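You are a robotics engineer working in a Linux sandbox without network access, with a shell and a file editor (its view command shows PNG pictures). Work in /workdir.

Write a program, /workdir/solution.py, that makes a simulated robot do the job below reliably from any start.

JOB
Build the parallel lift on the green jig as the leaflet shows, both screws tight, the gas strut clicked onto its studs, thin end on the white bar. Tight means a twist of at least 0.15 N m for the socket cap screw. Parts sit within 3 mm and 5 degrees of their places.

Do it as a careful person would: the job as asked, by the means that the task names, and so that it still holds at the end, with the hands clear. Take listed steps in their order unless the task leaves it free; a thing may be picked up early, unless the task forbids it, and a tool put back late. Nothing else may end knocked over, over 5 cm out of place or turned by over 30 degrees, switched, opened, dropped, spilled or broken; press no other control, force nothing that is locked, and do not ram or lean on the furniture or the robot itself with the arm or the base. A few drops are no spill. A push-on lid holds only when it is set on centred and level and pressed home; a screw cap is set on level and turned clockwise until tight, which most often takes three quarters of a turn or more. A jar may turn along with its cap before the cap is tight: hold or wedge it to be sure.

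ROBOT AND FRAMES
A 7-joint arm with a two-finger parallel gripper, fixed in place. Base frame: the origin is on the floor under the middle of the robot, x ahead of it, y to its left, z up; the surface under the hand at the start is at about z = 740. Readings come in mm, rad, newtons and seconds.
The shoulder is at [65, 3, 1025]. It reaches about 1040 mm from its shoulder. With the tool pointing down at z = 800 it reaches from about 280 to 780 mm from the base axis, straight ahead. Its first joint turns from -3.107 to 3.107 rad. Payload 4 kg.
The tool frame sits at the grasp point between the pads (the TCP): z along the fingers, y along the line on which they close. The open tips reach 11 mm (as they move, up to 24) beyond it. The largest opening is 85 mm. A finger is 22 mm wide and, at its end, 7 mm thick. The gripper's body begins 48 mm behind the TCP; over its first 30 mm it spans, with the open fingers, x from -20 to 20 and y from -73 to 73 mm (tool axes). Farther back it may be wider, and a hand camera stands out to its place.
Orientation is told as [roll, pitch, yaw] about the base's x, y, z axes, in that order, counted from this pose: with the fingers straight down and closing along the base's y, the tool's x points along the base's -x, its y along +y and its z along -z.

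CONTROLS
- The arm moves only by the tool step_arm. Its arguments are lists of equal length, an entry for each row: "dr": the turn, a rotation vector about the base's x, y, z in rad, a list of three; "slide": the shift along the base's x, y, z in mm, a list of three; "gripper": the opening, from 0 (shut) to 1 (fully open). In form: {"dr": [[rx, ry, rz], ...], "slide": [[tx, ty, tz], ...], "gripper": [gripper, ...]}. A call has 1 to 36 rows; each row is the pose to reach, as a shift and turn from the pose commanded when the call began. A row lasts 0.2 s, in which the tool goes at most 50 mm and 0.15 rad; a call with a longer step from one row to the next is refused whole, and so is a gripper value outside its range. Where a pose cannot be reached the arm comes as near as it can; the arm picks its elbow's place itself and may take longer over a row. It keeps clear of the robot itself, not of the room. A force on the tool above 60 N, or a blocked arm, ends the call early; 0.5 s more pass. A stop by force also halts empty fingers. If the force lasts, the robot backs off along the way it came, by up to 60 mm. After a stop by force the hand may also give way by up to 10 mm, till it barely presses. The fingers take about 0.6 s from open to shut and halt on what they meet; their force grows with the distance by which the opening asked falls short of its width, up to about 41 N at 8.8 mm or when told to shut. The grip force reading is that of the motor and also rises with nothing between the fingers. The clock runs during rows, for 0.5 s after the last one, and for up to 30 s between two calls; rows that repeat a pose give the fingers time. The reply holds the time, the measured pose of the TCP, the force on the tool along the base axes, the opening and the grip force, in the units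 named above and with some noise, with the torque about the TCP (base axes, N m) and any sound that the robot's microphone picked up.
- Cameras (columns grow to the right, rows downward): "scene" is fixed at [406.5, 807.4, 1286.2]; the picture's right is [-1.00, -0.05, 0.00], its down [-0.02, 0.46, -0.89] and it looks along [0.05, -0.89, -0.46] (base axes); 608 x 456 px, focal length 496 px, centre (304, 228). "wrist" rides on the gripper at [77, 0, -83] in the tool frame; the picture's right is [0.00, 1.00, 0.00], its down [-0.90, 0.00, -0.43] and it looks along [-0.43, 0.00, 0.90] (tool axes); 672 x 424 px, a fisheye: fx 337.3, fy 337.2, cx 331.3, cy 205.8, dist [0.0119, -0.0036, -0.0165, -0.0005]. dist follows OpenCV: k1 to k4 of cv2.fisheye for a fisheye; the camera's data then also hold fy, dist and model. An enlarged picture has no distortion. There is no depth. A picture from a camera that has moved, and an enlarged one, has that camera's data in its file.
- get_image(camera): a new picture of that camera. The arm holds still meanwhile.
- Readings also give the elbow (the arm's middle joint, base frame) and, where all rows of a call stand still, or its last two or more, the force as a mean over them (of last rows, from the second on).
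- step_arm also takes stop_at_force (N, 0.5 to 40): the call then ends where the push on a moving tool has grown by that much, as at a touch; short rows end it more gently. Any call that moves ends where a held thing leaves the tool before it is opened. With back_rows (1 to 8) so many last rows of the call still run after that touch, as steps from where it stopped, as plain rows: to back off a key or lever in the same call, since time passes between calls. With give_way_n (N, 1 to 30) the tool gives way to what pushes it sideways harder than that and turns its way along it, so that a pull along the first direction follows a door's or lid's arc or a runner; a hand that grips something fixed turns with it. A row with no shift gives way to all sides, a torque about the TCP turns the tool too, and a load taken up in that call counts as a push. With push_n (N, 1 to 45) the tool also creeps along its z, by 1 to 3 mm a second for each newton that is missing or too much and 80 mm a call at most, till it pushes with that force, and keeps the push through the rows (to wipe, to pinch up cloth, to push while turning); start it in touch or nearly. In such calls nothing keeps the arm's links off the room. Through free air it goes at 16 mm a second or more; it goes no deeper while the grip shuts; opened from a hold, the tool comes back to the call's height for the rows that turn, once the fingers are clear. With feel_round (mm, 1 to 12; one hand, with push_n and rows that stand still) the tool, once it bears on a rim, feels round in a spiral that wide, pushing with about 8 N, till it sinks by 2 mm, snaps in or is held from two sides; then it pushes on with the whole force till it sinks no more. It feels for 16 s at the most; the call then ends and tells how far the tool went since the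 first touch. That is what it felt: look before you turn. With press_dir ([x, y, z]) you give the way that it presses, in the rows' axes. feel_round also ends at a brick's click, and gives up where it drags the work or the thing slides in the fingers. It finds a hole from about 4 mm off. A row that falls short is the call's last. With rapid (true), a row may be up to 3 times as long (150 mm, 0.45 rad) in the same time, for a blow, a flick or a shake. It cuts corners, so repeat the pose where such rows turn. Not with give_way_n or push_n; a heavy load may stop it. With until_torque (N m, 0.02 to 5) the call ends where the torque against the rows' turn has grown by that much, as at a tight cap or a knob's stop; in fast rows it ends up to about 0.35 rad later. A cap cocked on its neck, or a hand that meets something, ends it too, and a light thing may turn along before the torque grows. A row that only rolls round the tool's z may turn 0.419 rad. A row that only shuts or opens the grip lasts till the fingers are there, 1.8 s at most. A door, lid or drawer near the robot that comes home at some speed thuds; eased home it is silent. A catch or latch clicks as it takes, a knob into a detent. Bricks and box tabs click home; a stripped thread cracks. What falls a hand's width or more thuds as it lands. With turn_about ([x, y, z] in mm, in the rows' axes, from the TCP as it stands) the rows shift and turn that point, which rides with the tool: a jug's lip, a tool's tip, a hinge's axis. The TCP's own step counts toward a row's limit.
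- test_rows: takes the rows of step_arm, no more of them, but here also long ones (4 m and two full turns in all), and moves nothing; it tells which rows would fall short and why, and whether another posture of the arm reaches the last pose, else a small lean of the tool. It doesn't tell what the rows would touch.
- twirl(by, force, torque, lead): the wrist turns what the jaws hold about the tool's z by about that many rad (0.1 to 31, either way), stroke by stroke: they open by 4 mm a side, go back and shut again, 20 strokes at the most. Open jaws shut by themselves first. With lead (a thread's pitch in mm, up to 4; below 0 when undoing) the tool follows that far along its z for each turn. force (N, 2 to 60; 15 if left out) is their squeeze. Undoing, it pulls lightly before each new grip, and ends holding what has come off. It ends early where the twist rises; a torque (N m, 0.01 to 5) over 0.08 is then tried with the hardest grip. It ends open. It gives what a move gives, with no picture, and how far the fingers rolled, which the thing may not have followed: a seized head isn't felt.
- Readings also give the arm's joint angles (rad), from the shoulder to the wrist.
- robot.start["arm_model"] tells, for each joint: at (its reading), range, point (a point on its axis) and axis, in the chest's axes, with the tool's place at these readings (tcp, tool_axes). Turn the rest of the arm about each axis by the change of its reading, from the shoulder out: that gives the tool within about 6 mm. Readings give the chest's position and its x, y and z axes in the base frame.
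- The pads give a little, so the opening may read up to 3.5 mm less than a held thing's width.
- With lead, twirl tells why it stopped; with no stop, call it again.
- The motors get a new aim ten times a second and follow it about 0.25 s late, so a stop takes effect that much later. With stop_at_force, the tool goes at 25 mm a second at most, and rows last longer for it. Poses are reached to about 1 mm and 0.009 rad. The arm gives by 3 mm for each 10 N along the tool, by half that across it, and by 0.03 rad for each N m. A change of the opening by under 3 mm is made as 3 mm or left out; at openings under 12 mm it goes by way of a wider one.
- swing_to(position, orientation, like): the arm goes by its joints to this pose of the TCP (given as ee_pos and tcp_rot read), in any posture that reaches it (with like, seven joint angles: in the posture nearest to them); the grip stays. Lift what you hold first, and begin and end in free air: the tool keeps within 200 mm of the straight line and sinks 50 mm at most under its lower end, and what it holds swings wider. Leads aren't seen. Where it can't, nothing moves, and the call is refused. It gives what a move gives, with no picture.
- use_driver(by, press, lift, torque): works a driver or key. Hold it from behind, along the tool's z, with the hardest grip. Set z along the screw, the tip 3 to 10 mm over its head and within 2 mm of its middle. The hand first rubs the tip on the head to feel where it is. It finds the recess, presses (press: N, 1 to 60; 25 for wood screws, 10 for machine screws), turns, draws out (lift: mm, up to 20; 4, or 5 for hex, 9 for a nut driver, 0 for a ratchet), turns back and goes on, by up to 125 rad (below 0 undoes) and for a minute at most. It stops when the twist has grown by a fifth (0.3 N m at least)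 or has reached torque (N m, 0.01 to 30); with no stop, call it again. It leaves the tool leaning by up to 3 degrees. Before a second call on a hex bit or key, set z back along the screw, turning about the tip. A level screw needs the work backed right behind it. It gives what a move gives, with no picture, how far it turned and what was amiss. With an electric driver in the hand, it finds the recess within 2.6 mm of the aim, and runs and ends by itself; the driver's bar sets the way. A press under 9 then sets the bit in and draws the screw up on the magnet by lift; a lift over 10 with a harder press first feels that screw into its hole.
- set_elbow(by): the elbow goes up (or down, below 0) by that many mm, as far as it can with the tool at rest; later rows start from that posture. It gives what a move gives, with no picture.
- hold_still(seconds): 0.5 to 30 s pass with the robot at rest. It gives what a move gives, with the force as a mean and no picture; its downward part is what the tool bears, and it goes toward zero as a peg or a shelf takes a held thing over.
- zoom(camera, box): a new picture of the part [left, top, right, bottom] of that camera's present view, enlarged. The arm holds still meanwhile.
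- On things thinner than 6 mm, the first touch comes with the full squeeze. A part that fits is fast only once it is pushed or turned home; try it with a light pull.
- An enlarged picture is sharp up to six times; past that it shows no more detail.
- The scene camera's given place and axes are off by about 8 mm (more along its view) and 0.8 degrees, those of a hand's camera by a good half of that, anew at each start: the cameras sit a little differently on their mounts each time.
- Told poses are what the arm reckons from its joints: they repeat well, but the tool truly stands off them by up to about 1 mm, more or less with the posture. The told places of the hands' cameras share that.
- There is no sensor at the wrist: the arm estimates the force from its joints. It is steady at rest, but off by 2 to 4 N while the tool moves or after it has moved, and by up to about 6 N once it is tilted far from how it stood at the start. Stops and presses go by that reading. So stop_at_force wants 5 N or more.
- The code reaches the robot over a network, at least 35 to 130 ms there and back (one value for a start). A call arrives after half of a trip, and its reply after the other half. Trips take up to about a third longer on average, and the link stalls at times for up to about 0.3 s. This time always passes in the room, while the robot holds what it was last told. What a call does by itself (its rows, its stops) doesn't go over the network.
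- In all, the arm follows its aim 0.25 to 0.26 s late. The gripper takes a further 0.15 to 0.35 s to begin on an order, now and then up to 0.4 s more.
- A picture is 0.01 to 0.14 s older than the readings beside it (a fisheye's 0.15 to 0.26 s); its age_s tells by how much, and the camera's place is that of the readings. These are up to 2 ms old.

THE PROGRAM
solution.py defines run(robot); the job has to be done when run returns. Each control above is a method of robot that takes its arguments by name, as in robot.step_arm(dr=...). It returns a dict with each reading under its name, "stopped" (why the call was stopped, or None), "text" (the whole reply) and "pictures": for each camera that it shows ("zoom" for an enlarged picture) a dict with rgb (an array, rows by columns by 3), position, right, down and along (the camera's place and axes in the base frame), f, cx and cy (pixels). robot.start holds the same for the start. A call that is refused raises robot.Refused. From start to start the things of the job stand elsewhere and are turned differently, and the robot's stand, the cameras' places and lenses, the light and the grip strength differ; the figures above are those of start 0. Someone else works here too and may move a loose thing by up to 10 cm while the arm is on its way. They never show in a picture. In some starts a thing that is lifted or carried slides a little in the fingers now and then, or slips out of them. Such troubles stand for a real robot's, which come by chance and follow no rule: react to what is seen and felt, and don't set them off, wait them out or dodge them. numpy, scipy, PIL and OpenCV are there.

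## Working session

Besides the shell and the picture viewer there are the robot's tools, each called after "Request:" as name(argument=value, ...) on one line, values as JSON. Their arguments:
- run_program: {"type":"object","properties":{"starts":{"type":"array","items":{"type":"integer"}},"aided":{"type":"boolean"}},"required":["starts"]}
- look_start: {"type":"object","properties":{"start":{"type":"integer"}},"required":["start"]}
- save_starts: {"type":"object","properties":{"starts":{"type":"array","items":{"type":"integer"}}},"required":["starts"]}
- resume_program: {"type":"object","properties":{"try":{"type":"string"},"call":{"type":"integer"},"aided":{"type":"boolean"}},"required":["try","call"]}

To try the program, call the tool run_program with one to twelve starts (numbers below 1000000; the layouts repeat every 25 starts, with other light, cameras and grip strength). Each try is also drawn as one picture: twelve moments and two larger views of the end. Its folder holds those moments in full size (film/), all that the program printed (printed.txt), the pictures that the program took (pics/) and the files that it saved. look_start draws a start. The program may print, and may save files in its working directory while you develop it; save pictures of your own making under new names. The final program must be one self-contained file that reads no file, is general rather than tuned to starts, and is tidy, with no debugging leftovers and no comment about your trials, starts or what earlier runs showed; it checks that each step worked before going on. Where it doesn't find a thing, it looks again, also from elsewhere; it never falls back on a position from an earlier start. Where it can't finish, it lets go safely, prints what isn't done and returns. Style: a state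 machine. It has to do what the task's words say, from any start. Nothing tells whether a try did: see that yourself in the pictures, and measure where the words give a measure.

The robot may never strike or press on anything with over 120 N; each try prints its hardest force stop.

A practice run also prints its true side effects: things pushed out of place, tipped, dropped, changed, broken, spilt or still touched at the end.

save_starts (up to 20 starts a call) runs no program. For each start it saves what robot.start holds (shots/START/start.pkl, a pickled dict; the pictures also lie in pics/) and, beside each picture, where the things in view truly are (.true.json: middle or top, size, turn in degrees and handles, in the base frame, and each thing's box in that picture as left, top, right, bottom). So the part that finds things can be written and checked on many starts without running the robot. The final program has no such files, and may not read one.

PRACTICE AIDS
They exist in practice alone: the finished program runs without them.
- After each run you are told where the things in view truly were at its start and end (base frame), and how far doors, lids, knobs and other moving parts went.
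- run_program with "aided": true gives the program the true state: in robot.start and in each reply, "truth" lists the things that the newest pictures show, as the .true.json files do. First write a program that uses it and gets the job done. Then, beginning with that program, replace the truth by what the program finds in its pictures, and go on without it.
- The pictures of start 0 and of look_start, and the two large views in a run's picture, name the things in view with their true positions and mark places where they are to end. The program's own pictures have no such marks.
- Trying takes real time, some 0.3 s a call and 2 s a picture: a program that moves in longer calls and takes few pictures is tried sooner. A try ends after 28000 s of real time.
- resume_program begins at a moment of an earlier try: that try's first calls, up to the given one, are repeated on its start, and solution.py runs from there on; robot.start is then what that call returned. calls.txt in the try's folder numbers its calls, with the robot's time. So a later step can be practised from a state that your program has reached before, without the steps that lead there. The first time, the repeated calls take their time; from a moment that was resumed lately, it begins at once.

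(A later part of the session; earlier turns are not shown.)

View /tmp/a.png

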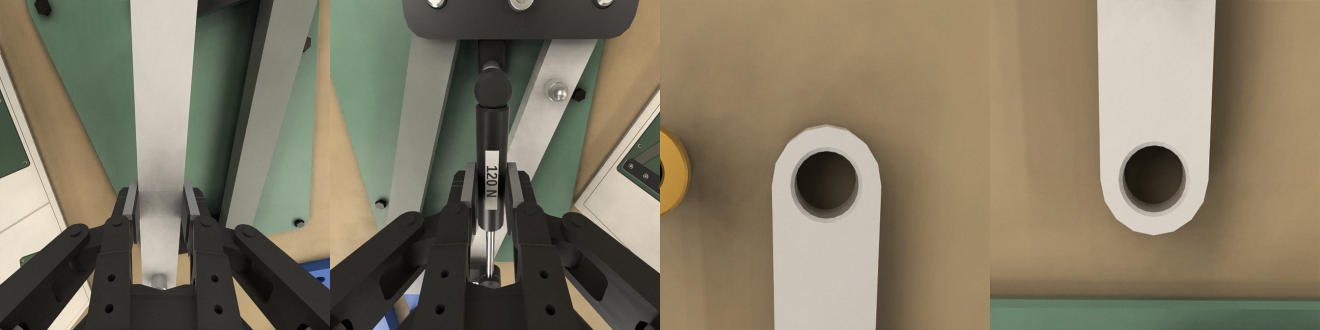

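```bash
cd /workdir; cat src/a_geometry.py src/b_shapes.py
```

```text
"""Builds the parallel lift on the green jig, as the leaflet shows it.

Lengths are in mm, angles in rad, forces in N; poses are 4 x 4 matrices in the base frame.
"""
import contextlib
import functools
import itertools
import re

import cv2
import numpy as np
from scipy import ndimage
from scipy.optimize import least_squares
from scipy.spatial.transform import Rotation

# ---------------------------------------------------------------------------------------
# Geometry
# ---------------------------------------------------------------------------------------

EX, EY, EZ = np.eye(3)
TOOL_DOWN = np.diag([-1.0, 1.0, -1.0])


class Trouble(Exception):
    """A step did not work; it may be tried again."""


def wrap(angle):
    return (angle + np.pi) % (2 * np.pi) - np.pi


def unit(v):
    return v / np.maximum(np.linalg.norm(v, axis=-1, keepdims=True), 1e-12)


def rot(vector):
    return cv2.Rodrigues(np.asarray(vector, float))[0]


def rotvec(matrix):
    return Rotation.from_matrix(matrix).as_rotvec()


def level(angle):
    return np.array([np.cos(angle), np.sin(angle), 0.0])


def bearing(v):
    return np.arctan2(v[1], v[0])


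def angle_from_up(direction):
    return np.arccos(np.clip(direction[2], -1, 1))


def pose(place=(0, 0, 0), axes=None):
    result = np.eye(4)
    result[:3, 3] = place
    if axes is not None:
        result[:3, :3] = axes
    return result


def flat_pose(x, y, z, yaw=0.0):
    return pose((x, y, z), rot(EZ * yaw))


def inverse(t):
    return pose(-t[:3, :3].T @ t[:3, 3], t[:3, :3].T)


def apply(t, points):
    return np.asarray(points, float) @ t[:3, :3].T + t[:3, 3]


def shifted(t, by):
    return pose(t[:3, 3] + by, t[:3, :3])


def raised(t, by):
    return shifted(t, EZ * by)


def tool_axes(heading, pitch=0.0, roll=0.0):
    """The camera's side faces the heading; with pitch > 0 the fingers point that way too."""
    return rot(EZ * heading) @ rot(EX * roll) @ rot(-EY * pitch) @ np.diag([1.0, -1.0, -1.0])


def heading_and_lean(axes):
    """Splits tool axes into a heading and a lean, the latter as a level rotation vector."""
    hinge = np.cross(-EZ, axes[:, 2])
    lean = unit(hinge) * np.arctan2(np.linalg.norm(hinge), -axes[2, 2])
    return bearing(rot(-lean) @ axes[:, 0]), lean


def rounded_box(length, width, radius, spacing=1.0):
    """The outline of a box with round corners, anticlockwise, in even steps."""
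    corners = []
    for k, (sx, sy) in enumerate(((1, 1), (-1, 1), (-1, -1), (1, -1))):
        arc = (k + np.linspace(0, 1, 13)) * np.pi / 2
        corners.append(np.c_[sx * (length / 2 - radius) + radius * np.cos(arc),
                             sy * (width / 2 - radius) + radius * np.sin(arc)])
    loop = np.vstack(corners + [corners[0][:1]])
    run = np.r_[0, np.cumsum(np.linalg.norm(np.diff(loop, axis=0), axis=1) + 1e-9)]
    at = np.linspace(0, run[-1], max(12, int(run[-1] / spacing)), endpoint=False)
    return np.c_[np.interp(at, run, loop[:, 0]), np.interp(at, run, loop[:, 1])]


def box_corners(xs, ys, zs):
    return np.array(list(itertools.product(xs, ys, zs)), float)


def segment(start, end, spacing):
    return np.linspace(start, end, int(np.linalg.norm(np.subtract(end, start)) / spacing) + 2)


def angle_between(a, b):
    """The angle by which two poses are turned against each other."""
    return np.arccos(np.clip((np.trace(a[:3, :3].T @ b[:3, :3]) - 1) / 2, -1, 1))


def is_near(a, b, distance, angle):
    return np.linalg.norm((a - b)[:3, 3]) < distance and angle_between(a, b) < angle


# ---------------------------------------------------------------------------------------
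# Shapes: one description serves for seeing things and for keeping clear of them
# ---------------------------------------------------------------------------------------

class Block:
    """A prism with round corners along the z of its frame."""

    def __init__(self, colour, length, width, low, high, radius=0.5, frame=np.eye(4)):
        self.colour, self.radius = colour, radius
        self.frame = frame @ pose((0, 0, (low + high) / 2))
        self.half = np.array([length, width, high - low]) / 2
        self.spacing = np.clip(max(length, width, high - low) / 60, 0.7, 8.0)
        self.rim = np.pad(rounded_box(length, width, radius, self.spacing), ((0, 0), (0, 1)))
        ends = EZ * self.half[2]
        self.corners = apply(self.frame, np.vstack([self.rim + ends, self.rim - ends]))
        self.shell = apply(self.frame, np.vstack([self.rim[::3] + z for z in segment(-ends, ends, 12)]))
        self.to_local = inverse(self.frame)

    def distance(self, points):
        """Signed distance of points, given in the shape's frame, from the surface."""
        q = np.abs(apply(self.to_local, points)) - self.half
        x, y = q[..., 0] + self.radius, q[..., 1] + self.radius
        side = (np.hypot(np.maximum(x, 0), np.maximum(y, 0))
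                + np.minimum(np.maximum(x, y), 0) - self.radius)
        return (np.hypot(np.maximum(side, 0), np.maximum(q[..., 2], 0))
                + np.minimum(np.maximum(side, q[..., 2]), 0))

    def silhouette(self, eye):
        """Points of the outline as seen from the eye, each with the outline's direction."""
        eye = apply(self.to_local, eye)
        along = unit(np.roll(self.rim, -1, 0) - np.roll(self.rim, 1, 0))
        facing = np.sum(np.cross(along, EZ) * (eye - self.rim), axis=1) > 0
        points, tangents = [], []
        for end in (1, -1):
            end_seen = end * eye[2] > self.half[2]
            edge = facing != end_seen
            points.append(self.rim[edge] + EZ * end * self.half[2])
            tangents.append(along[edge] * (end if end_seen else -end))
        heights = np.arange(self.spacing / 2 - self.half[2], self.half[2], self.spacing)
        for k in np.flatnonzero(facing != np.roll(facing, -1)):
            points.append((self.rim[k] + self.rim[(k + 1) % len(facing)]) / 2
                          + np.outer(heights, EZ))
            tangents.append(np.tile(EZ if facing[k] else -EZ, (len(heights), 1)))
        return apply(self.frame, np.vstack(points)), np.vstack(tangents) @ self.frame[:3, :3].T


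def peg(colour, diameter, low, high, x=0.0, y=0.0):
    return Block(colour, diameter, diameter, low, high, diameter / 2, pose((x, y, 0)))


def rod(colour, diameter, start, end, z):
    return Block(colour, diameter, diameter, start, end, diameter / 2,
                 pose((0, 0, z), rot(EY * np.pi / 2)))


class Ring:
    """A circle on a face that looks up or down the shape's z; the rim of a hole, unless solid."""

    def __init__(self, x, y, z, radius, solid=False, facing=1):
        self.centre, self.solid, self.facing = np.array([x, y, z], float), solid, facing
        angles = np.linspace(0, 2 * np.pi, 40, endpoint=False)
        outward = np.c_[np.cos(angles), np.sin(angles), np.zeros(40)]
        self.points, self.tangents = self.centre + radius * outward, np.cross(facing * EZ, outward)


class Shape:
    """A kind of thing, with the poses in which it can rest on a level surface.

    After a fall it may also lie upset: turned about its x by one of some angles. Its yaw has to
    be sought only within plus or minus spin. A fit with less than least_sharpness has missed it.
    """

    def __init__(self, name, blocks, rings=(), rests=(np.eye(4),), upsets=(), spin=np.pi,
                 round_about_z=False, least_sharpness=0.28):
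        self.name, self.blocks, self.rings = name, blocks, rings
        self.spin, self.round_about_z = spin, round_about_z
        self.least_sharpness = least_sharpness
        self.corners = np.vstack([b.corners for b in blocks] + [r.points for r in rings])
        self.centre = (self.corners.min(axis=0) + self.corners.max(axis=0)) / 2
        self.half = np.ptp(self.corners, axis=0) / 2
        self.radius = np.linalg.norm(self.corners - self.centre, axis=1).max()
        self.fair_rests, self.upsets = len(rests), upsets
        self.rests = [*rests, *map(self.rolled, upsets)]

    def rolled(self, angle):
        """The pose in which it touches a level surface when turned about its x."""
        axes = rot(EX * angle)
        return pose(-EZ * (self.corners @ axes[2]).min(), axes)

    def yaws(self, rest):
        if self.round_about_z and abs(rest[2, 2]) > 0.9:
            return np.zeros(1)
        count = int(min(2 * self.radius, 100) * self.spin / np.pi)
        return np.linspace(-self.spin, self.spin, count, endpoint=False)


class Thing:
    """A shape at a pose."""

    def __init__(self, shape, at, score=1.0):
        self.shape, self.pose, self.score = shape, at, score
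        self.sharpness = self.share = 0.0

    @property
    def crisp(self):
        """Whether the fit that gave this pose found the edges."""
        return self.sharpness > self.shape.least_sharpness * (1 if self.upright else 0.55)

    @property
    def confirmed(self):
        """Whether it found the colours too."""
        return self.crisp and self.score > 0.2

    @property
    def merit(self):
        return self.score + self.sharpness

    @property
    def posture(self):
        """The number of the shape's rest that is nearest to how the thing lies."""
        ups = np.array([rest[2, :3] for rest in self.shape.rests])
        if self.shape.round_about_z:
            return int(np.abs(np.arccos(ups[:, 2]) - angle_from_up(self.pose[:3, 2])).argmin())
        return int((ups @ self.pose[2, :3]).argmax())

    @property
    def rest(self):
        return self.shape.rests[self.posture]

    @property
    def upset(self):
        return self.posture >= self.shape.fair_rests

    @property
    def rest_height(self):
        return self.pose[2, 3] - self.rest[2, 3]

    @property
    def slope(self):
        """The turn, as a rotation vector, by which the thing is off a level rest."""
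        if self.shape.round_about_z:
            axis, resting = self.pose[:3, 2], angle_from_up(self.rest[:3, 2])
        else:
            axis, resting = self.pose[:3, :3] @ self.rest[2, :3], 0.0
        return np.cross(EZ, level(bearing(axis))) * (angle_from_up(axis) - resting)

    @property
    def askew(self):
        return self.upset or np.linalg.norm(self.slope) > 0.01

    @property
    def centre(self):
        return apply(self.pose, self.shape.centre)

    @property
    def corners(self):
        return apply(self.pose, self.shape.corners)

    @property
    def shell(self):
        return apply(self.pose, np.vstack([block.shell for block in self.shape.blocks]))

    @property
    def upright(self):
        return self.pose[2, 2] > 0.9

    def distance(self, points):
        local = apply(inverse(self.pose), points)
        return np.min([block.distance(local) for block in self.shape.blocks], axis=0)

    def gap(self, points, radii, most):
        """The least gap between the thing and some balls, if it is under most."""
        outside = np.abs(apply(inverse(self.pose), points) - self.shape.centre) - self.shape.half
        near = outside.max(axis=1) - radii < most
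        return min(most, (self.distance(points[near]) - radii[near]).min()) if near.any() else most


def lying(radius, height, droop):
    """A round part on its side: it rests on its rim at a height, and its foot points along x."""
    axes = rot(-EY * (np.pi / 2 - droop))
    return pose(EZ * radius * np.cos(droop) - axes @ (EZ * height), axes)


TABLE_HEIGHT = 740.0
JIG_TOP, LINK_TOP, POST_TOP, BALL_TOP = 8.0, 20.0, 45.5, 59.2
LINKS = np.array([[38.0, 124.3], [-38.0, -124.3]])
HOLE_OFFSET = np.array([45.0, 0.0])
DOWEL_HOLES = np.array([link + side * HOLE_OFFSET for link in LINKS for side in (1, -1)])
BALL_POST = np.array([23.5, 82.0])
BAR_HOLE, BAR_STUD, STRUT_SOCKET = 130.0, 76.3, 77.0

JIG = Shape("jig", [Block("green", 222, 317, 0, JIG_TOP, 10)]
            + [Block("black", 128, 42, JIG_TOP, LINK_TOP, 14, pose((*at, 0))) for at in LINKS]
            + [Block("black", 22, 46, JIG_TOP, 14, 5, pose((*(BALL_POST + [0, 10]), 0))),
               peg(None, 13, 14, 47, *BALL_POST), peg(None, 10, 47, BALL_TOP, *BALL_POST)]
            + [peg(None, 18.2, LINK_TOP, POST_TOP, *at) for at in LINKS]
            + [peg("black", 12, JIG_TOP, 12, *(side * np.array(at)))
               for at in ((96.5, 59.3), (96.5, -144.3)) for side in (1, -1)],
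            [Ring(*at, LINK_TOP - 1.4, 5.1) for at in DOWEL_HOLES]
            + [Ring(*at, POST_TOP - 0.7, 4.0) for at in LINKS])
DOWEL = Shape("dowel", [peg("steel", 10, 1, 49)],
              [Ring(0, 0, 50, 3.9, solid=True), Ring(0, 0, 49, 5, solid=True)],
              (np.eye(4), lying(5, 25, 0)), round_about_z=True, least_sharpness=0.23)
BUSH = Shape("bush", [peg("brass", 16, 0, 20), peg("brass", 22.8, 20, 25)], [Ring(0, 0, 24.7, 5.2)],
             (np.eye(4), lying(11.4, 20, 0.168)), [np.pi], round_about_z=True)
SCREW = Shape("screw", [peg("steel", 7.6, 0.5, 20), peg("steel", 12.9, 20, 27.7)], (),
              [lying(6.5, 20, 0.15)], [np.pi], round_about_z=True, least_sharpness=0.22)
ANY_SIDE = (np.pi / 2, -np.pi / 2, np.pi)
BAR_RINGS = [Ring(side * BAR_HOLE, 0, 19.5, 8.2) for side in (1, -1)]
PLAIN_BAR = Shape("plain bar", [Block("grey", 288, 28, 0, 20, 14)], BAR_RINGS,
                  upsets=[np.pi / 2], spin=np.pi / 2)
WHITE_BAR = Shape("white bar", [Block("white", 288, 28, 0, 20, 14),
                                peg(None, 10, 20, 39.2, BAR_STUD)], BAR_RINGS, upsets=ANY_SIDE)
PLATE = Shape("plate", [Block("black", 128, 42, 0, 8, 14)],
              [Ring(45, 0, 7.7, 5.2), Ring(-45, 0, 7.7, 5.2), Ring(0, 0, 7.7, 4.4)],
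              spin=np.pi / 2)
STRUT = Shape("strut", [peg("black", diameter, low, high, side * STRUT_SOCKET) for side in (1, -1)
                        for diameter, low, high in ((17.9, 0, 13), (13.6, 13, 16.1))]
              + [rod("neutral", 16.6, -68, 12.5, 8.5), rod("neutral", 4.6, 12.5, 68, 8.5)],
              [Ring(side * STRUT_SOCKET, 0, 0, radius, facing=-1)
               for side in (1, -1) for radius in (4.8, 6.0)],
              upsets=ANY_SIDE, least_sharpness=0.16)
DOWEL_BOARD = Shape("dowel board", [Block("blue", 200, 110, 0, 14, 9)], spin=np.pi / 2)
PLATE_REST = Shape("plate rest", [Block("blue", 190, 100, 0, 4, 9)]
                   + [Block(None, 8, 96, 4, 16, 1, pose((x, 0, 0))) for x in (30, -30)],
                   spin=np.pi / 2)
KEY_BOARD = Shape("key board", [Block("blue", 200, 70, 0, 24, 9)], spin=np.pi / 2)
KEY = Shape("key", [Block("orange", 90, 16, 90, 106, 6), peg(None, 7, 4, 90)], spin=np.pi / 2)
OBSTACLE = Shape("obstacle", [peg(None, 70, 0, 40)])
LEAFLET_SLOPE = pose(axes=rot(-EY * 1.10)) @ pose((148.5, 0, 0))
LEAFLET = Shape("leaflet", [Block("white", 297, 420, -2, 0, frame=LEAFLET_SLOPE),
                            Block("bulk", 290, 414, -25, -2, frame=LEAFLET_SLOPE),
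                            Block("bulk", 170, 420, 0, 2, frame=pose((108, 0, 0)))],
                spin=0.8)
```

```bash
cd /workdir; cat src/d_vision.py
```

```text
# ---------------------------------------------------------------------------------------
# Seeing
# ---------------------------------------------------------------------------------------

# Each colour as ranges of (lightness, warmth, greenness), counted from the table's own.
COLOURS = {"table": ((-9, 9), (-0.16, 0.2), (-0.09, 0.09)),
           "brass": ((-9, 9), (0.22, 9), (0.07, 9)),
           "orange": ((-9, 9), (0.55, 9), (-9, 0.1)),
           "blue": ((-9, 9), (-9, -0.8), (-9, 9)),
           "green": ((-0.9, 9), (-0.8, -0.2), (0.07, 9)),
           "neutral": ((-9, 9), (-0.8, -0.16), (-9, 0.06)),
           "steel": ((-0.5, 9), (-0.8, -0.16), (-9, 0.06)),
           "white": ((0.15, 9), (-0.8, -0.16), (-9, 0.06)),
           "grey": ((-0.6, 0.2), (-0.8, -0.16), (-9, 0.07)),
           "black": ((-9, -0.6), (-0.8, 0.1), (-9, 0.09))}
PALE = {None, "steel", "neutral", "white", "grey"}
SHADED = {"white": "neutral", "grey": "neutral"}
COLOUR_BLUR = (0.16, 0.1, 0.04)
EDGE_WEIGHTS = np.array([1.0, 1.5, 2.0])
WORK_AREA = (660, 0), np.array([450, 750])
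PERCHES = (0, 8, 16, 24, 32, 40, 48, 56)
SIGHT_STEPS = np.array([1, 2.5, 5, 8, 12, 17, 23, 30, 38, 48, 60, 75, 90, 110])[:, None, None]


def colour_features(rgb):
    r, g, b = cv2.split(np.log(cv2.GaussianBlur(rgb.astype(np.float32), (0, 0), 0.7) + 6))
    return cv2.merge([(r + g + b) / 3, r - b, g - (r + b) / 2])


def colour_of(block, at):
    """Steel is told from the table by its hue alone, from the black parts by its lightness too."""
    return "neutral" if block.colour == "steel" and at[2, 3] < TABLE_HEIGHT + 6.5 else block.colour


def alike(colour, other):
    return colour == other or {colour, other} <= PALE or {colour, other} == {"neutral", "black"}


def table_colour(pictures):
    """The table is the warmest of the large surfaces in view."""
    pixels = np.vstack([colour_features(p["rgb"])[::6, ::6].reshape(-1, 3) for p in pictures])
    counts, bins = np.histogram(pixels[:, 1], np.arange(-0.5, 1.5, 0.02))
    counts = ndimage.gaussian_filter1d(counts.astype(float), 1.5)
    peaks = (counts == ndimage.maximum_filter1d(counts, 9)) & (counts > 0.15 * counts.max())
    warmth = bins[np.flatnonzero(peaks)[-1]] + 0.01
    return np.median(pixels[np.abs(pixels[:, 1] - warmth) < 0.06], axis=0)


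class View:
    """An enlarged picture of the wrist camera."""

    def __init__(self, picture, tool, opening, table, correction=np.eye(4)):
        self.told = pose(picture["position"],
                         np.c_[picture["right"], picture["down"], picture["along"]])
        self.camera = self.told @ correction
        self.f = picture["f"]
        self.middle = np.array([picture["cx"], picture["cy"]]) - 0.5
        self.features = colour_features(picture["rgb"]) - np.float32(table)
        self.size = np.array(self.features.shape[1::-1])
        self.tool, self.maps = tool, {}
        self.clear = 1 - self.cover([apply(tool, part) for part in finger_parts(opening)], 1.5)

    @property
    def eye(self):
        return self.camera[:3, 3]

    def project(self, points):
        p = apply(inverse(self.camera), points)
        return self.middle + self.f * p[..., :2] / np.maximum(p[..., 2:], 1.0)

    def scale(self, points):
        """Pixels to the millimetre at these points."""
        return self.f / np.maximum(apply(inverse(self.camera), points)[..., 2], 1.0)

    def cover(self, clouds, margin):
        """A mask of the convex hulls of point clouds, grown by a margin in mm."""
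        mask = np.zeros(self.size[::-1], np.uint8)
        for cloud in clouds:
            cloud = cloud[self.scale(cloud) < self.f / 20]
            if len(cloud) > 2:
                hull = cv2.convexHull(np.int32(np.clip(self.project(cloud), -9000, 9000)))
                cv2.fillConvexPoly(mask, hull, 1)
                grown = int(2 * margin * np.median(self.scale(cloud))) + 1
                cv2.polylines(mask, [hull], True, 1, min(grown, 200))
        return mask.astype(np.float32)

    def colour(self, name):
        """How well each pixel suits a colour, from 0 to 1."""
        if name not in self.maps:
            suits = np.ones(self.size[::-1], np.float32)
            for x, (low, high), blur in zip(cv2.split(self.features), COLOURS[name], COLOUR_BLUR):
                suits *= np.clip(np.minimum(x - low, high - x) / (2 * blur) + 0.5, 0, 1)
            self.maps = dict([*self.maps.items()][-2:] + [(name, suits)])
        return self.maps[name]

    def shows(self, points, border=4):
        uv = self.project(points).reshape(-1, 2)
        inside = np.all((uv > border) & (uv < self.size - 1 - border), axis=1)
        return inside & (sample(self.clear, uv[:, None])[:, 0] > 0.99)

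    def flatten(self, image, corner, size, step, height):
        """The image as it falls on a level plane, with columns along x and rows along y."""
        intrinsic = np.array([[self.f, 0, self.middle[0]], [0, self.f, self.middle[1]], [0, 0, 1]])
        plane = self.camera[:3, :3].T @ np.c_[EX * step, EY * step, np.r_[corner, height] - self.eye]
        blur = 0.4 * step * self.f / abs(self.eye[2] - height)
        flat = cv2.warpPerspective(cv2.GaussianBlur(image, (0, 0), blur), intrinsic @ plane,
                                   tuple(size), flags=cv2.INTER_LINEAR | cv2.WARP_INVERSE_MAP)
        columns, rows = np.ogrid[:size[0], :size[1]]
        return flat * (plane[2, 0] * columns + plane[2, 1] * rows + plane[2, 2] > 0).T


def sample(image, uv):
    uv = np.float32(uv)
    return cv2.remap(image, uv[..., 0], uv[..., 1], cv2.INTER_LINEAR,
                     borderMode=cv2.BORDER_REPLICATE)


class Outline:
    """The edges of a thing that a view should show."""

    def __init__(self, thing, view, others=()):
        eye = apply(inverse(thing.pose), view.eye)
        pieces = [(*block.silhouette(eye), SHADED.get(block.colour, colour_of(block, thing.pose)) or "")
                  for block in thing.shape.blocks if block.colour != "bulk"]
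        pieces += [(ring.points, ring.tangents, "" if ring.solid else "hole")
                   for ring in thing.shape.rings if ring.facing * (eye[2] - ring.centre[2]) > 0]
        points = apply(thing.pose, np.vstack([piece[0] for piece in pieces]))
        tangents = np.vstack([piece[1] for piece in pieces]) @ thing.pose[:3, :3].T
        colours = np.concatenate([[piece[2]] * len(piece[0]) for piece in pieces])
        sight = points + SIGHT_STEPS * unit(view.eye - points)
        exposed = np.ones(len(points), bool)
        if thing.shape.blocks:
            exposed = thing.distance(sight).min(axis=0) > -0.8
        seen = exposed & view.shows(points)
        for other in others:
            if (other is not thing and np.linalg.norm(other.centre - thing.centre)
                    < other.shape.radius + thing.shape.radius + 60):
                seen &= other.distance(sight).min(axis=0) > -0.5
        self.view, self.share = view, seen.sum() / max(exposed.sum(), 1)
        self.points, self.colours = points[seen], colours[seen]
        self.uv, self.scale = view.project(self.points), view.scale(self.points)
        run = unit(view.project(self.points + 0.1 * tangents[seen]) - self.uv)
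        self.outward = np.c_[-run[:, 1], run[:, 0]]

    def across(self, offsets):
        """Pixels at offsets in mm from each edge point, outward."""
        return self.uv[:, None] + np.multiply.outer(self.scale, offsets)[..., None] * self.outward[:, None]

    def own_colour(self, offsets):
        result = np.zeros((len(self.points), len(offsets)))
        for name in set(self.colours) & set(COLOURS):
            of = self.colours == name
            result[of] = sample(self.view.colour(name), self.across(offsets)[of])
        return result

    def strength(self, offsets, blur):
        """How much the picture looks like this edge at each offset, from 0 to 1."""
        sigma = max(blur, 0.9 / self.scale.mean()) / (offsets[1] - offsets[0])

        def step(profile):
            return ndimage.gaussian_filter1d(profile, sigma, axis=1, order=1) * sigma * 2.5

        change = step(sample(self.view.features, self.across(offsets)))
        size = np.linalg.norm(change * EDGE_WEIGHTS, axis=2)
        hole = self.colours == "hole"
        size[hole] *= np.where(change[hole, :, 0] > 0, 1.0, 0.3)
        coloured = np.isin(self.colours, list(COLOURS))[:, None]
        return (np.where(coloured, 0.5, 1.0) * size / (size + 0.3)
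                + 0.5 * np.clip(-step(self.own_colour(offsets)), 0, 1))

    def response(self, centre, freedom):
        """How far each edge point moves outward for a step along each freedom."""
        moves = freedom[:, None, 3:] + np.cross(freedom[:, None, :3], self.points - centre)
        shift = (self.view.project(self.points + 0.1 * moves) - self.uv) / 0.1
        return (np.sum(shift * self.outward, axis=2) / self.scale).T


def freedoms(thing, shifts=(EX, EY), turns=(EZ,)):
    """Ways in which a thing may be off, each scaled to move it by about a millimetre."""
    if thing.shape.round_about_z:
        turns = [axis for axis in turns if abs(unit(axis) @ thing.pose[:3, 2]) < 0.9]
    return np.array([np.r_[0, 0, 0, shift] for shift in shifts]
                    + [np.r_[axis / thing.shape.radius, 0, 0, 0] for axis in turns])


def nudged(thing, twist):
    turn = rot(twist[:3])
    return pose(thing.centre + twist[3:] - turn @ thing.centre, turn) @ thing.pose


def fit(thing, views, reach, freedom=None, others=()):
    """Moves a thing by up to about reach till its edges lie on those in the views."""
    thing = Thing(thing.shape, thing.pose, 0.0)
    freedom = freedoms(thing) if freedom is None else freedom
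    dice = np.random.default_rng(0)
    for span in [s for s in (reach, reach / 2.5, reach / 6) if s > 0.9] + [0.8, 0.5]:
        outlines = [o for o in (Outline(thing, v, others) for v in views) if len(o.points) > 5]
        if not outlines:
            return thing
        offsets = np.linspace(-2 * span - 0.6, 2 * span + 0.6, 101)
        strength = np.vstack([o.strength(offsets, span / 7) for o in outlines])
        response = np.vstack([o.response(thing.centre, freedom) for o in outlines])
        rows, best = np.arange(len(strength))[:, None], np.zeros(len(freedom))
        for spread, count in ((1.0, 1200), (0.35, 300), (0.12, 200), (0.04, 100), (0.015, 100)):
            trials = best + dice.uniform(-1, 1, (count, len(best))) * span * spread
            trials[0] = best
            at = np.clip((response @ trials.T - offsets[0]) / (offsets[1] - offsets[0]), 0, 99.99)
            index = at.astype(int)
            value = strength[rows, index] + (at - index) * np.diff(strength)[rows, index]
            merit = value.mean(axis=0) - 0.004 * np.sum((trials / span) ** 2, axis=1)
            best = trials[merit.argmax()]
        thing.pose = nudged(thing, best @ freedom)
    thing.sharpness = merit.max()
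    thing.score, thing.share = agreement(thing, views, others)
    return thing


def agreement(thing, views, others=()):
    """How well the colours on both sides of a thing's outline suit it, and how much is seen."""
    votes, share = [np.zeros(8)], 0.0
    for view in views:
        outline = Outline(thing, view, others)
        coloured = np.isin(outline.colours, list(COLOURS))
        if coloured.any():
            depth = max(1.0, 1.8 / outline.scale.mean(), thing.shape.radius / 60)
            sides = outline.own_colour(depth * np.array([-1.6, -1.0, 1.0, 1.6]))[coloured]
            votes.append(np.clip(sides[:, :2].max(axis=1) - sides[:, 2:].min(axis=1), 0, 1))
        share = max(share, outline.share)
    return np.concatenate(votes).mean(), share


def chart(views, colour, corner, size, step, height, known=()):
    """A level map of a colour from all views: 1 where it is, -1 where not, 0 where unseen.

    Known things are left out where they hide that level or could be taken for the colour.
    """
    total, weight = np.zeros((2, size[1], size[0]), np.float32)
    x, y = np.meshgrid(*(c + step * np.arange(n, dtype=np.float32) for c, n in zip(corner, size)))
    hiding = []
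    for thing, block in [(thing, block) for thing in known for block in thing.shape.blocks]:
        corners = apply(thing.pose, block.corners)
        if alike(colour, block.colour):
            hiding.append(corners)
        elif corners[:, 2].max() > height - 2:
            hiding.append(np.maximum(corners, [-np.inf, -np.inf, height]))
    for view in views:
        clear = view.clear * (1 - view.cover(hiding, 1.0))
        steep = 1 / (1 + ((x - view.eye[0]) ** 2 + (y - view.eye[1]) ** 2)
                     / (view.eye[2] - height) ** 2) ** 3
        total += steep * view.flatten(clear * (2 * view.colour(colour) - 1), corner, size, step, height)
        weight += steep * view.flatten(clear, corner, size, step, height)
    return total / (weight + 0.02)


def stencils(shape, at, step, height):
    """For each colour of a shape, weights that reward it inside and punish it around."""
    half = int((shape.radius + 12) / step) + 2
    centre = apply(at, shape.centre)
    names = sorted({colour_of(block, at) for block in shape.blocks} & set(COLOURS))
    painted = np.zeros((2 * half + 1,) * 2, np.uint8)
    for block in shape.blocks:
        corners = apply(at, block.corners)
        corners = corners[corners[:, 2] < height + 45]
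        if colour_of(block, at) in names:
            hull = cv2.convexHull(np.int32(((corners - centre)[:, :2] / step + half) * 16))
            cv2.fillConvexPoly(painted, hull, 1 + names.index(colour_of(block, at)), shift=4)
    result = {}
    for k, name in enumerate(names):
        inside = painted == k + 1
        gap = ndimage.distance_transform_edt(painted == 0 if name == "neutral" else ~inside)
        around = (gap > 0) & (ndimage.distance_transform_edt(~inside) <= 4)
        result[name] = np.float32(inside / inside.sum() - around / around.sum()) / 2 / len(names)
    return result


def table_outline(views, jig):
    """The convex outline of the table on which the jig stands, as far as it is seen."""
    corner, size, step = np.array([100, -1000]), (300, 500), 4
    bare = chart(views, "table", corner, size, step, TABLE_HEIGHT) > 0.3
    bare = ndimage.binary_opening(bare, iterations=1)
    under_jig = np.zeros(bare.shape, np.uint8)
    cv2.fillConvexPoly(under_jig, cv2.convexHull(np.int32((jig.corners[:, :2] - corner) / step)), 1)
    patches, _ = ndimage.label(bare | ndimage.binary_dilation(under_jig, iterations=6))
    rows, columns = np.nonzero(bare & (patches == patches[under_jig > 0][0]))
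    return cv2.convexHull(np.float32(corner + step * np.c_[columns, rows]))[:, 0]


def candidates(shape, rest, floor, views, centre, extent, count, known, table=None):
    """The best matches for a shape in one resting pose, on a map round a centre."""
    base = raised(rest, floor)
    tops = [apply(base, b.corners)[:, 2] for b in shape.blocks if b.colour]
    height = max(tops[0].max() - 3, floor + 4) if shape is not LEAFLET else floor + 4
    step = np.clip(shape.radius / 22, 1.2, 4.0)
    corner = np.asarray(centre[:2]) - extent
    size = np.int32(2 * np.asarray(extent) / step * np.ones(2))
    charts, best, best_yaw = {}, np.full(size[::-1], -1.0, np.float32), np.zeros(size[::-1])
    on_table = np.full(size[::-1], table is None, np.float32)
    if table is not None:
        cv2.fillConvexPoly(on_table, np.int32(np.round((table - corner) / step)), 1)
    for yaw in shape.yaws(rest):
        score = 0
        for name, weights in stencils(shape, flat_pose(0, 0, 0, yaw) @ base, step, height).items():
            if name not in charts:
                charts[name] = np.minimum(chart(views, name, corner, size, step, height, known),
                                          2 * on_table - 1)
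            score = score + cv2.filter2D(charts[name], -1, weights, borderType=cv2.BORDER_CONSTANT)
        best_yaw[score > best] = yaw
        best = np.maximum(best, score)
    peaks = np.argwhere((best == ndimage.maximum_filter(best, 9)) & (best > 0.2))
    found = []
    for row, column in sorted(peaks, key=lambda p: -best[p[0], p[1]])[:count]:
        thing = Thing(shape, flat_pose(0, 0, 0, best_yaw[row, column]) @ base, best[row, column])
        thing.pose = shifted(thing.pose, np.r_[corner + step * np.array([column, row])
                                               - thing.centre[:2], 0])
        found.append(thing)
    return found


def reversed_thing(thing):
    return Thing(thing.shape, nudged(thing, np.r_[EZ * np.pi, 0, 0, 0]))


def best_views(thing, views, count=2):
    """The views that show most of a thing, and most steeply."""
    def merit(view):
        return view.shows(thing.corners).mean() * (1 + unit(view.eye - thing.centre)[2])
    return [view for view in sorted(views, key=merit, reverse=True)[:count] if merit(view) > 0.3]


def mark_at(ring, at, views, reach, others):
    """Where the middle of a ring of a thing at a known pose really lies, or None."""
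    mark = Thing(Shape("mark", [], [ring]), at)
    mark = fit(mark, views, reach, freedoms(mark, turns=()), others)
    return mark.centre if mark.share > 0.6 and mark.sharpness > 0.3 else None


def sight_jig(jig, view):
    """The pixels at which a view shows the jig's holes."""
    jig = fit(jig, [view], 22, freedoms(jig, turns=()))
    jig = fit(jig, [view], 10, freedoms(jig, (EX, EY, EZ)))
    marks = [(ring, mark_at(ring, jig.pose, [view], 1.5, [jig])) for ring in JIG.rings]
    return [(view, ring.centre, view.project(at)) for ring, at in marks
            if at is not None and jig.score > 0.5]


def calibrate(jig, sightings, height_doubt):
    """Finds how the camera really sits on its mount, and the jig's exact pose with it."""
    views = list({id(s[0]): s[0] for s in sightings}.values())

    def unpack(x):
        return pose(x[:3], rot(x[3:6] / 1000)), nudged(jig, np.r_[0, 0, x[6] / 1000, x[7:10]])

    def misfit(x):
        correction, at = unpack(x)
        errors = [x[:3] / 6, x[3:6] / 10, [x[9] / height_doubt], x[10:] / 0.4]
        for view, point, pixel in sightings:
            slip = x[10:].reshape(-1, 3)[views.index(view)]
            p = apply(inverse(view.told @ correction), apply(at, point) + slip)
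            errors.append((p[:2] - (pixel - view.middle) / view.f * p[2]) / 0.15)
        return np.concatenate(errors)

    result = least_squares(misfit, np.zeros(10 + 3 * len(views)), loss="soft_l1", f_scale=2.0)
    return (*unpack(result.x), 0.15 * np.median(np.abs(result.fun[-2 * len(sightings):])))


def refine(thing, views, reach, others):
    """Fits a rough match, whichever way round suits best."""
    views = best_views(thing, views, 3)
    trials = [thing]
    if thing.shape.spin == np.pi and len(thing.shape.yaws(thing.pose)) > 1:
        trials.append(reversed_thing(thing))
    if thing.shape is LEAFLET:
        trials = [Thing(LEAFLET, thing.pose @ pose(EY * aside)) for aside in range(-120, 121, 40)]
    return max((fit(trial, views, reach, None, others) for trial in trials),
               key=lambda t: t.sharpness * len(t.shape.blocks) + t.score)


def overlaps(thing, other):
    if thing.shape is other.shape and np.linalg.norm((thing.centre - other.centre)[:2]) < 9:
        return True
    return (np.mean(other.distance(thing.corners * 0.6 + thing.centre * 0.4) < 0) > 0.25
            and not (other.shape is DOWEL_BOARD and thing.upright))


def distinct(things, known):
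    """Drops each thing that takes the room of a known one, or of one before it in the list."""
    kept = []
    for thing in things:
        if not any(overlaps(thing, other) for other in kept + known):
            kept.append(thing)
    return kept


def find(shape, views, centre, extent, floors, known, count, table):
    """Things of a shape round a centre that are not among the known ones, the best first.

    The floors are the heights on which to seek it, a list for each of its rests.
    """
    rough = [thing for rest, heights in zip(shape.rests, floors) for floor in heights
             for thing in candidates(shape, rest, floor, views, centre, extent, count + 3, known, table)]
    fitted = [(refine(thing, views, 4 + shape.radius / 14, known), thing.score) for thing in rough]
    fitted.sort(key=lambda pair: -pair[0].merit - pair[1])
    return distinct([thing for thing, _ in fitted if thing.score > 0.3], known)


def levelled(thing):
    return Thing(thing.shape, nudged(thing, np.r_[-thing.slope, 0, 0, 0]))


def fit_anyhow(thing, views, reach, others):
    """Fits a thing that may lie at any height and slope; if it is nearly level, it is put so."""
    for span in (reach, reach / 3):
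        shape = thing.shape
        along = level(bearing(thing.pose[:3, 2 if shape.round_about_z else 0]))
        turns = [EZ, np.cross(EZ, along)]
        if not shape.round_about_z or abs(thing.pose[2, 2]) > 0.7:
            turns.append(along * max(1, shape.radius / 25))
        thing = fit(thing, views, span, freedoms(thing, (EX, EY, EZ), turns), others)
    if np.abs(levelled(thing).corners - thing.corners).max() < 1.5:
        thing.pose = levelled(thing).pose
    return thing


def is_borne(thing, things, floor):
    """Whether a thing touches the table or another thing, and is not sunk into one."""
    shell = thing.shell
    gaps = np.min([shell[:, 2] - floor] + [other.distance(shell) for other in things], axis=0)
    return gaps.min() < 4 and np.percentile(gaps, 15) > -4


def mimics(thing, views, known):
    """Whether all views show a piece of a known thing, like it in colour, just where it seems to be."""
    rays = [thing.centre + np.outer(np.arange(-10, 35, 2), unit(thing.centre - view.eye))
            for view in views]
    return any(all(block.distance(apply(inverse(other.pose), ray)).min() < 1.5 for ray in rays)
               for other in known for block in other.shape.blocks
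               if alike(thing.shape.blocks[0].colour, block.colour) and block.half[1] < 12)


def find_fallen(shape, views, floor, known, table, places):
    """Things of a shape that lie on others or lean on them, or have dropped into their places."""
    reach, flat = 4 + shape.radius / 14, []
    for rest in shape.rests:
        rough = sorted((thing for perch in PERCHES for thing in candidates(
            shape, rest, floor + perch, views, *WORK_AREA, 4, known, table)), key=lambda t: -t.score)
        flat += sorted((refine(thing, views, reach, known) for thing in rough[:14]),
                       key=lambda t: -t.merit)[:6]
    free, placed = ([fit_anyhow(thing, best_views(thing, views, 4), reach, known) for thing in trials]
                    for trials in (flat, [Thing(shape, at) for at in places]))
    strays = [thing for thing in flat + free if distinct([thing], known)
              and not (shape.round_about_z and mimics(thing, best_views(thing, views, 3), known))]
    return [thing for thing in strays + placed if thing.confirmed and is_borne(thing, known, floor)]


def relocate(thing, views, others):
    """Fits a thing that lies about where it is thought to, in close views."""
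    trials = [fit(thing, views, 7, None, others)]
    if thing.shape.round_about_z:
        floors = [[thing.rest_height]] * thing.shape.fair_rests
        trials += [near for near in find(thing.shape, views, thing.centre, 45, floors, others, 0, None)
                   if np.linalg.norm(near.centre - thing.centre) < 25]
    return max(trials, key=lambda t: t.merit)


def relocate_anyhow(thing, views, others, floor):
    """Fits a thing that may have fallen, unless it looks as good lying flat on the table."""
    shape, trials = thing.shape, [thing]
    if shape.round_about_z:
        trials += [near for rest in shape.rests for near in candidates(
            shape, rest, thing.corners[:, 2].min(), views, thing.centre, 30, 1, others)]
    else:
        trials += [Thing(shape, nudged(thing, np.r_[thing.pose[:3, 0] * roll, 0, 0, 0]))
                   for roll in ((0.8, -0.8, *ANY_SIDE) if shape.upsets else (0.45, -0.45))]
    free = max((fit_anyhow(trial, views, 7, others) for trial in trials),
               key=lambda t: t.sharpness * 3 + t.score - 0.04 * t.upset)
    flat = levelled(free)
    flat.pose = raised(flat.pose, floor - flat.rest_height)
    flat = fit(flat, views, 2, None, others)
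    near = np.abs(flat.corners - free.corners).max() < 3.5
    return flat if near or flat.sharpness > 0.88 * free.sharpness and flat.share > 0.8 * free.share else free


def slide_in_hand(thing, view):
    """How far a held thing has slid down between the pads, where the view shows that clearly."""
    slides = np.arange(-1.5, 14.0)
    sharpness = np.array([fit(Thing(thing.shape, raised(thing.pose, -slide)), [view], 1.0,
                              freedoms(thing, (EX, EY, EZ / 2), ())).sharpness for slide in slides])
    clear = sharpness.max() > max(sharpness[slides < 2].max() + 0.025, thing.shape.least_sharpness)
    return slides[sharpness.argmax()] if clear else 0.0
```

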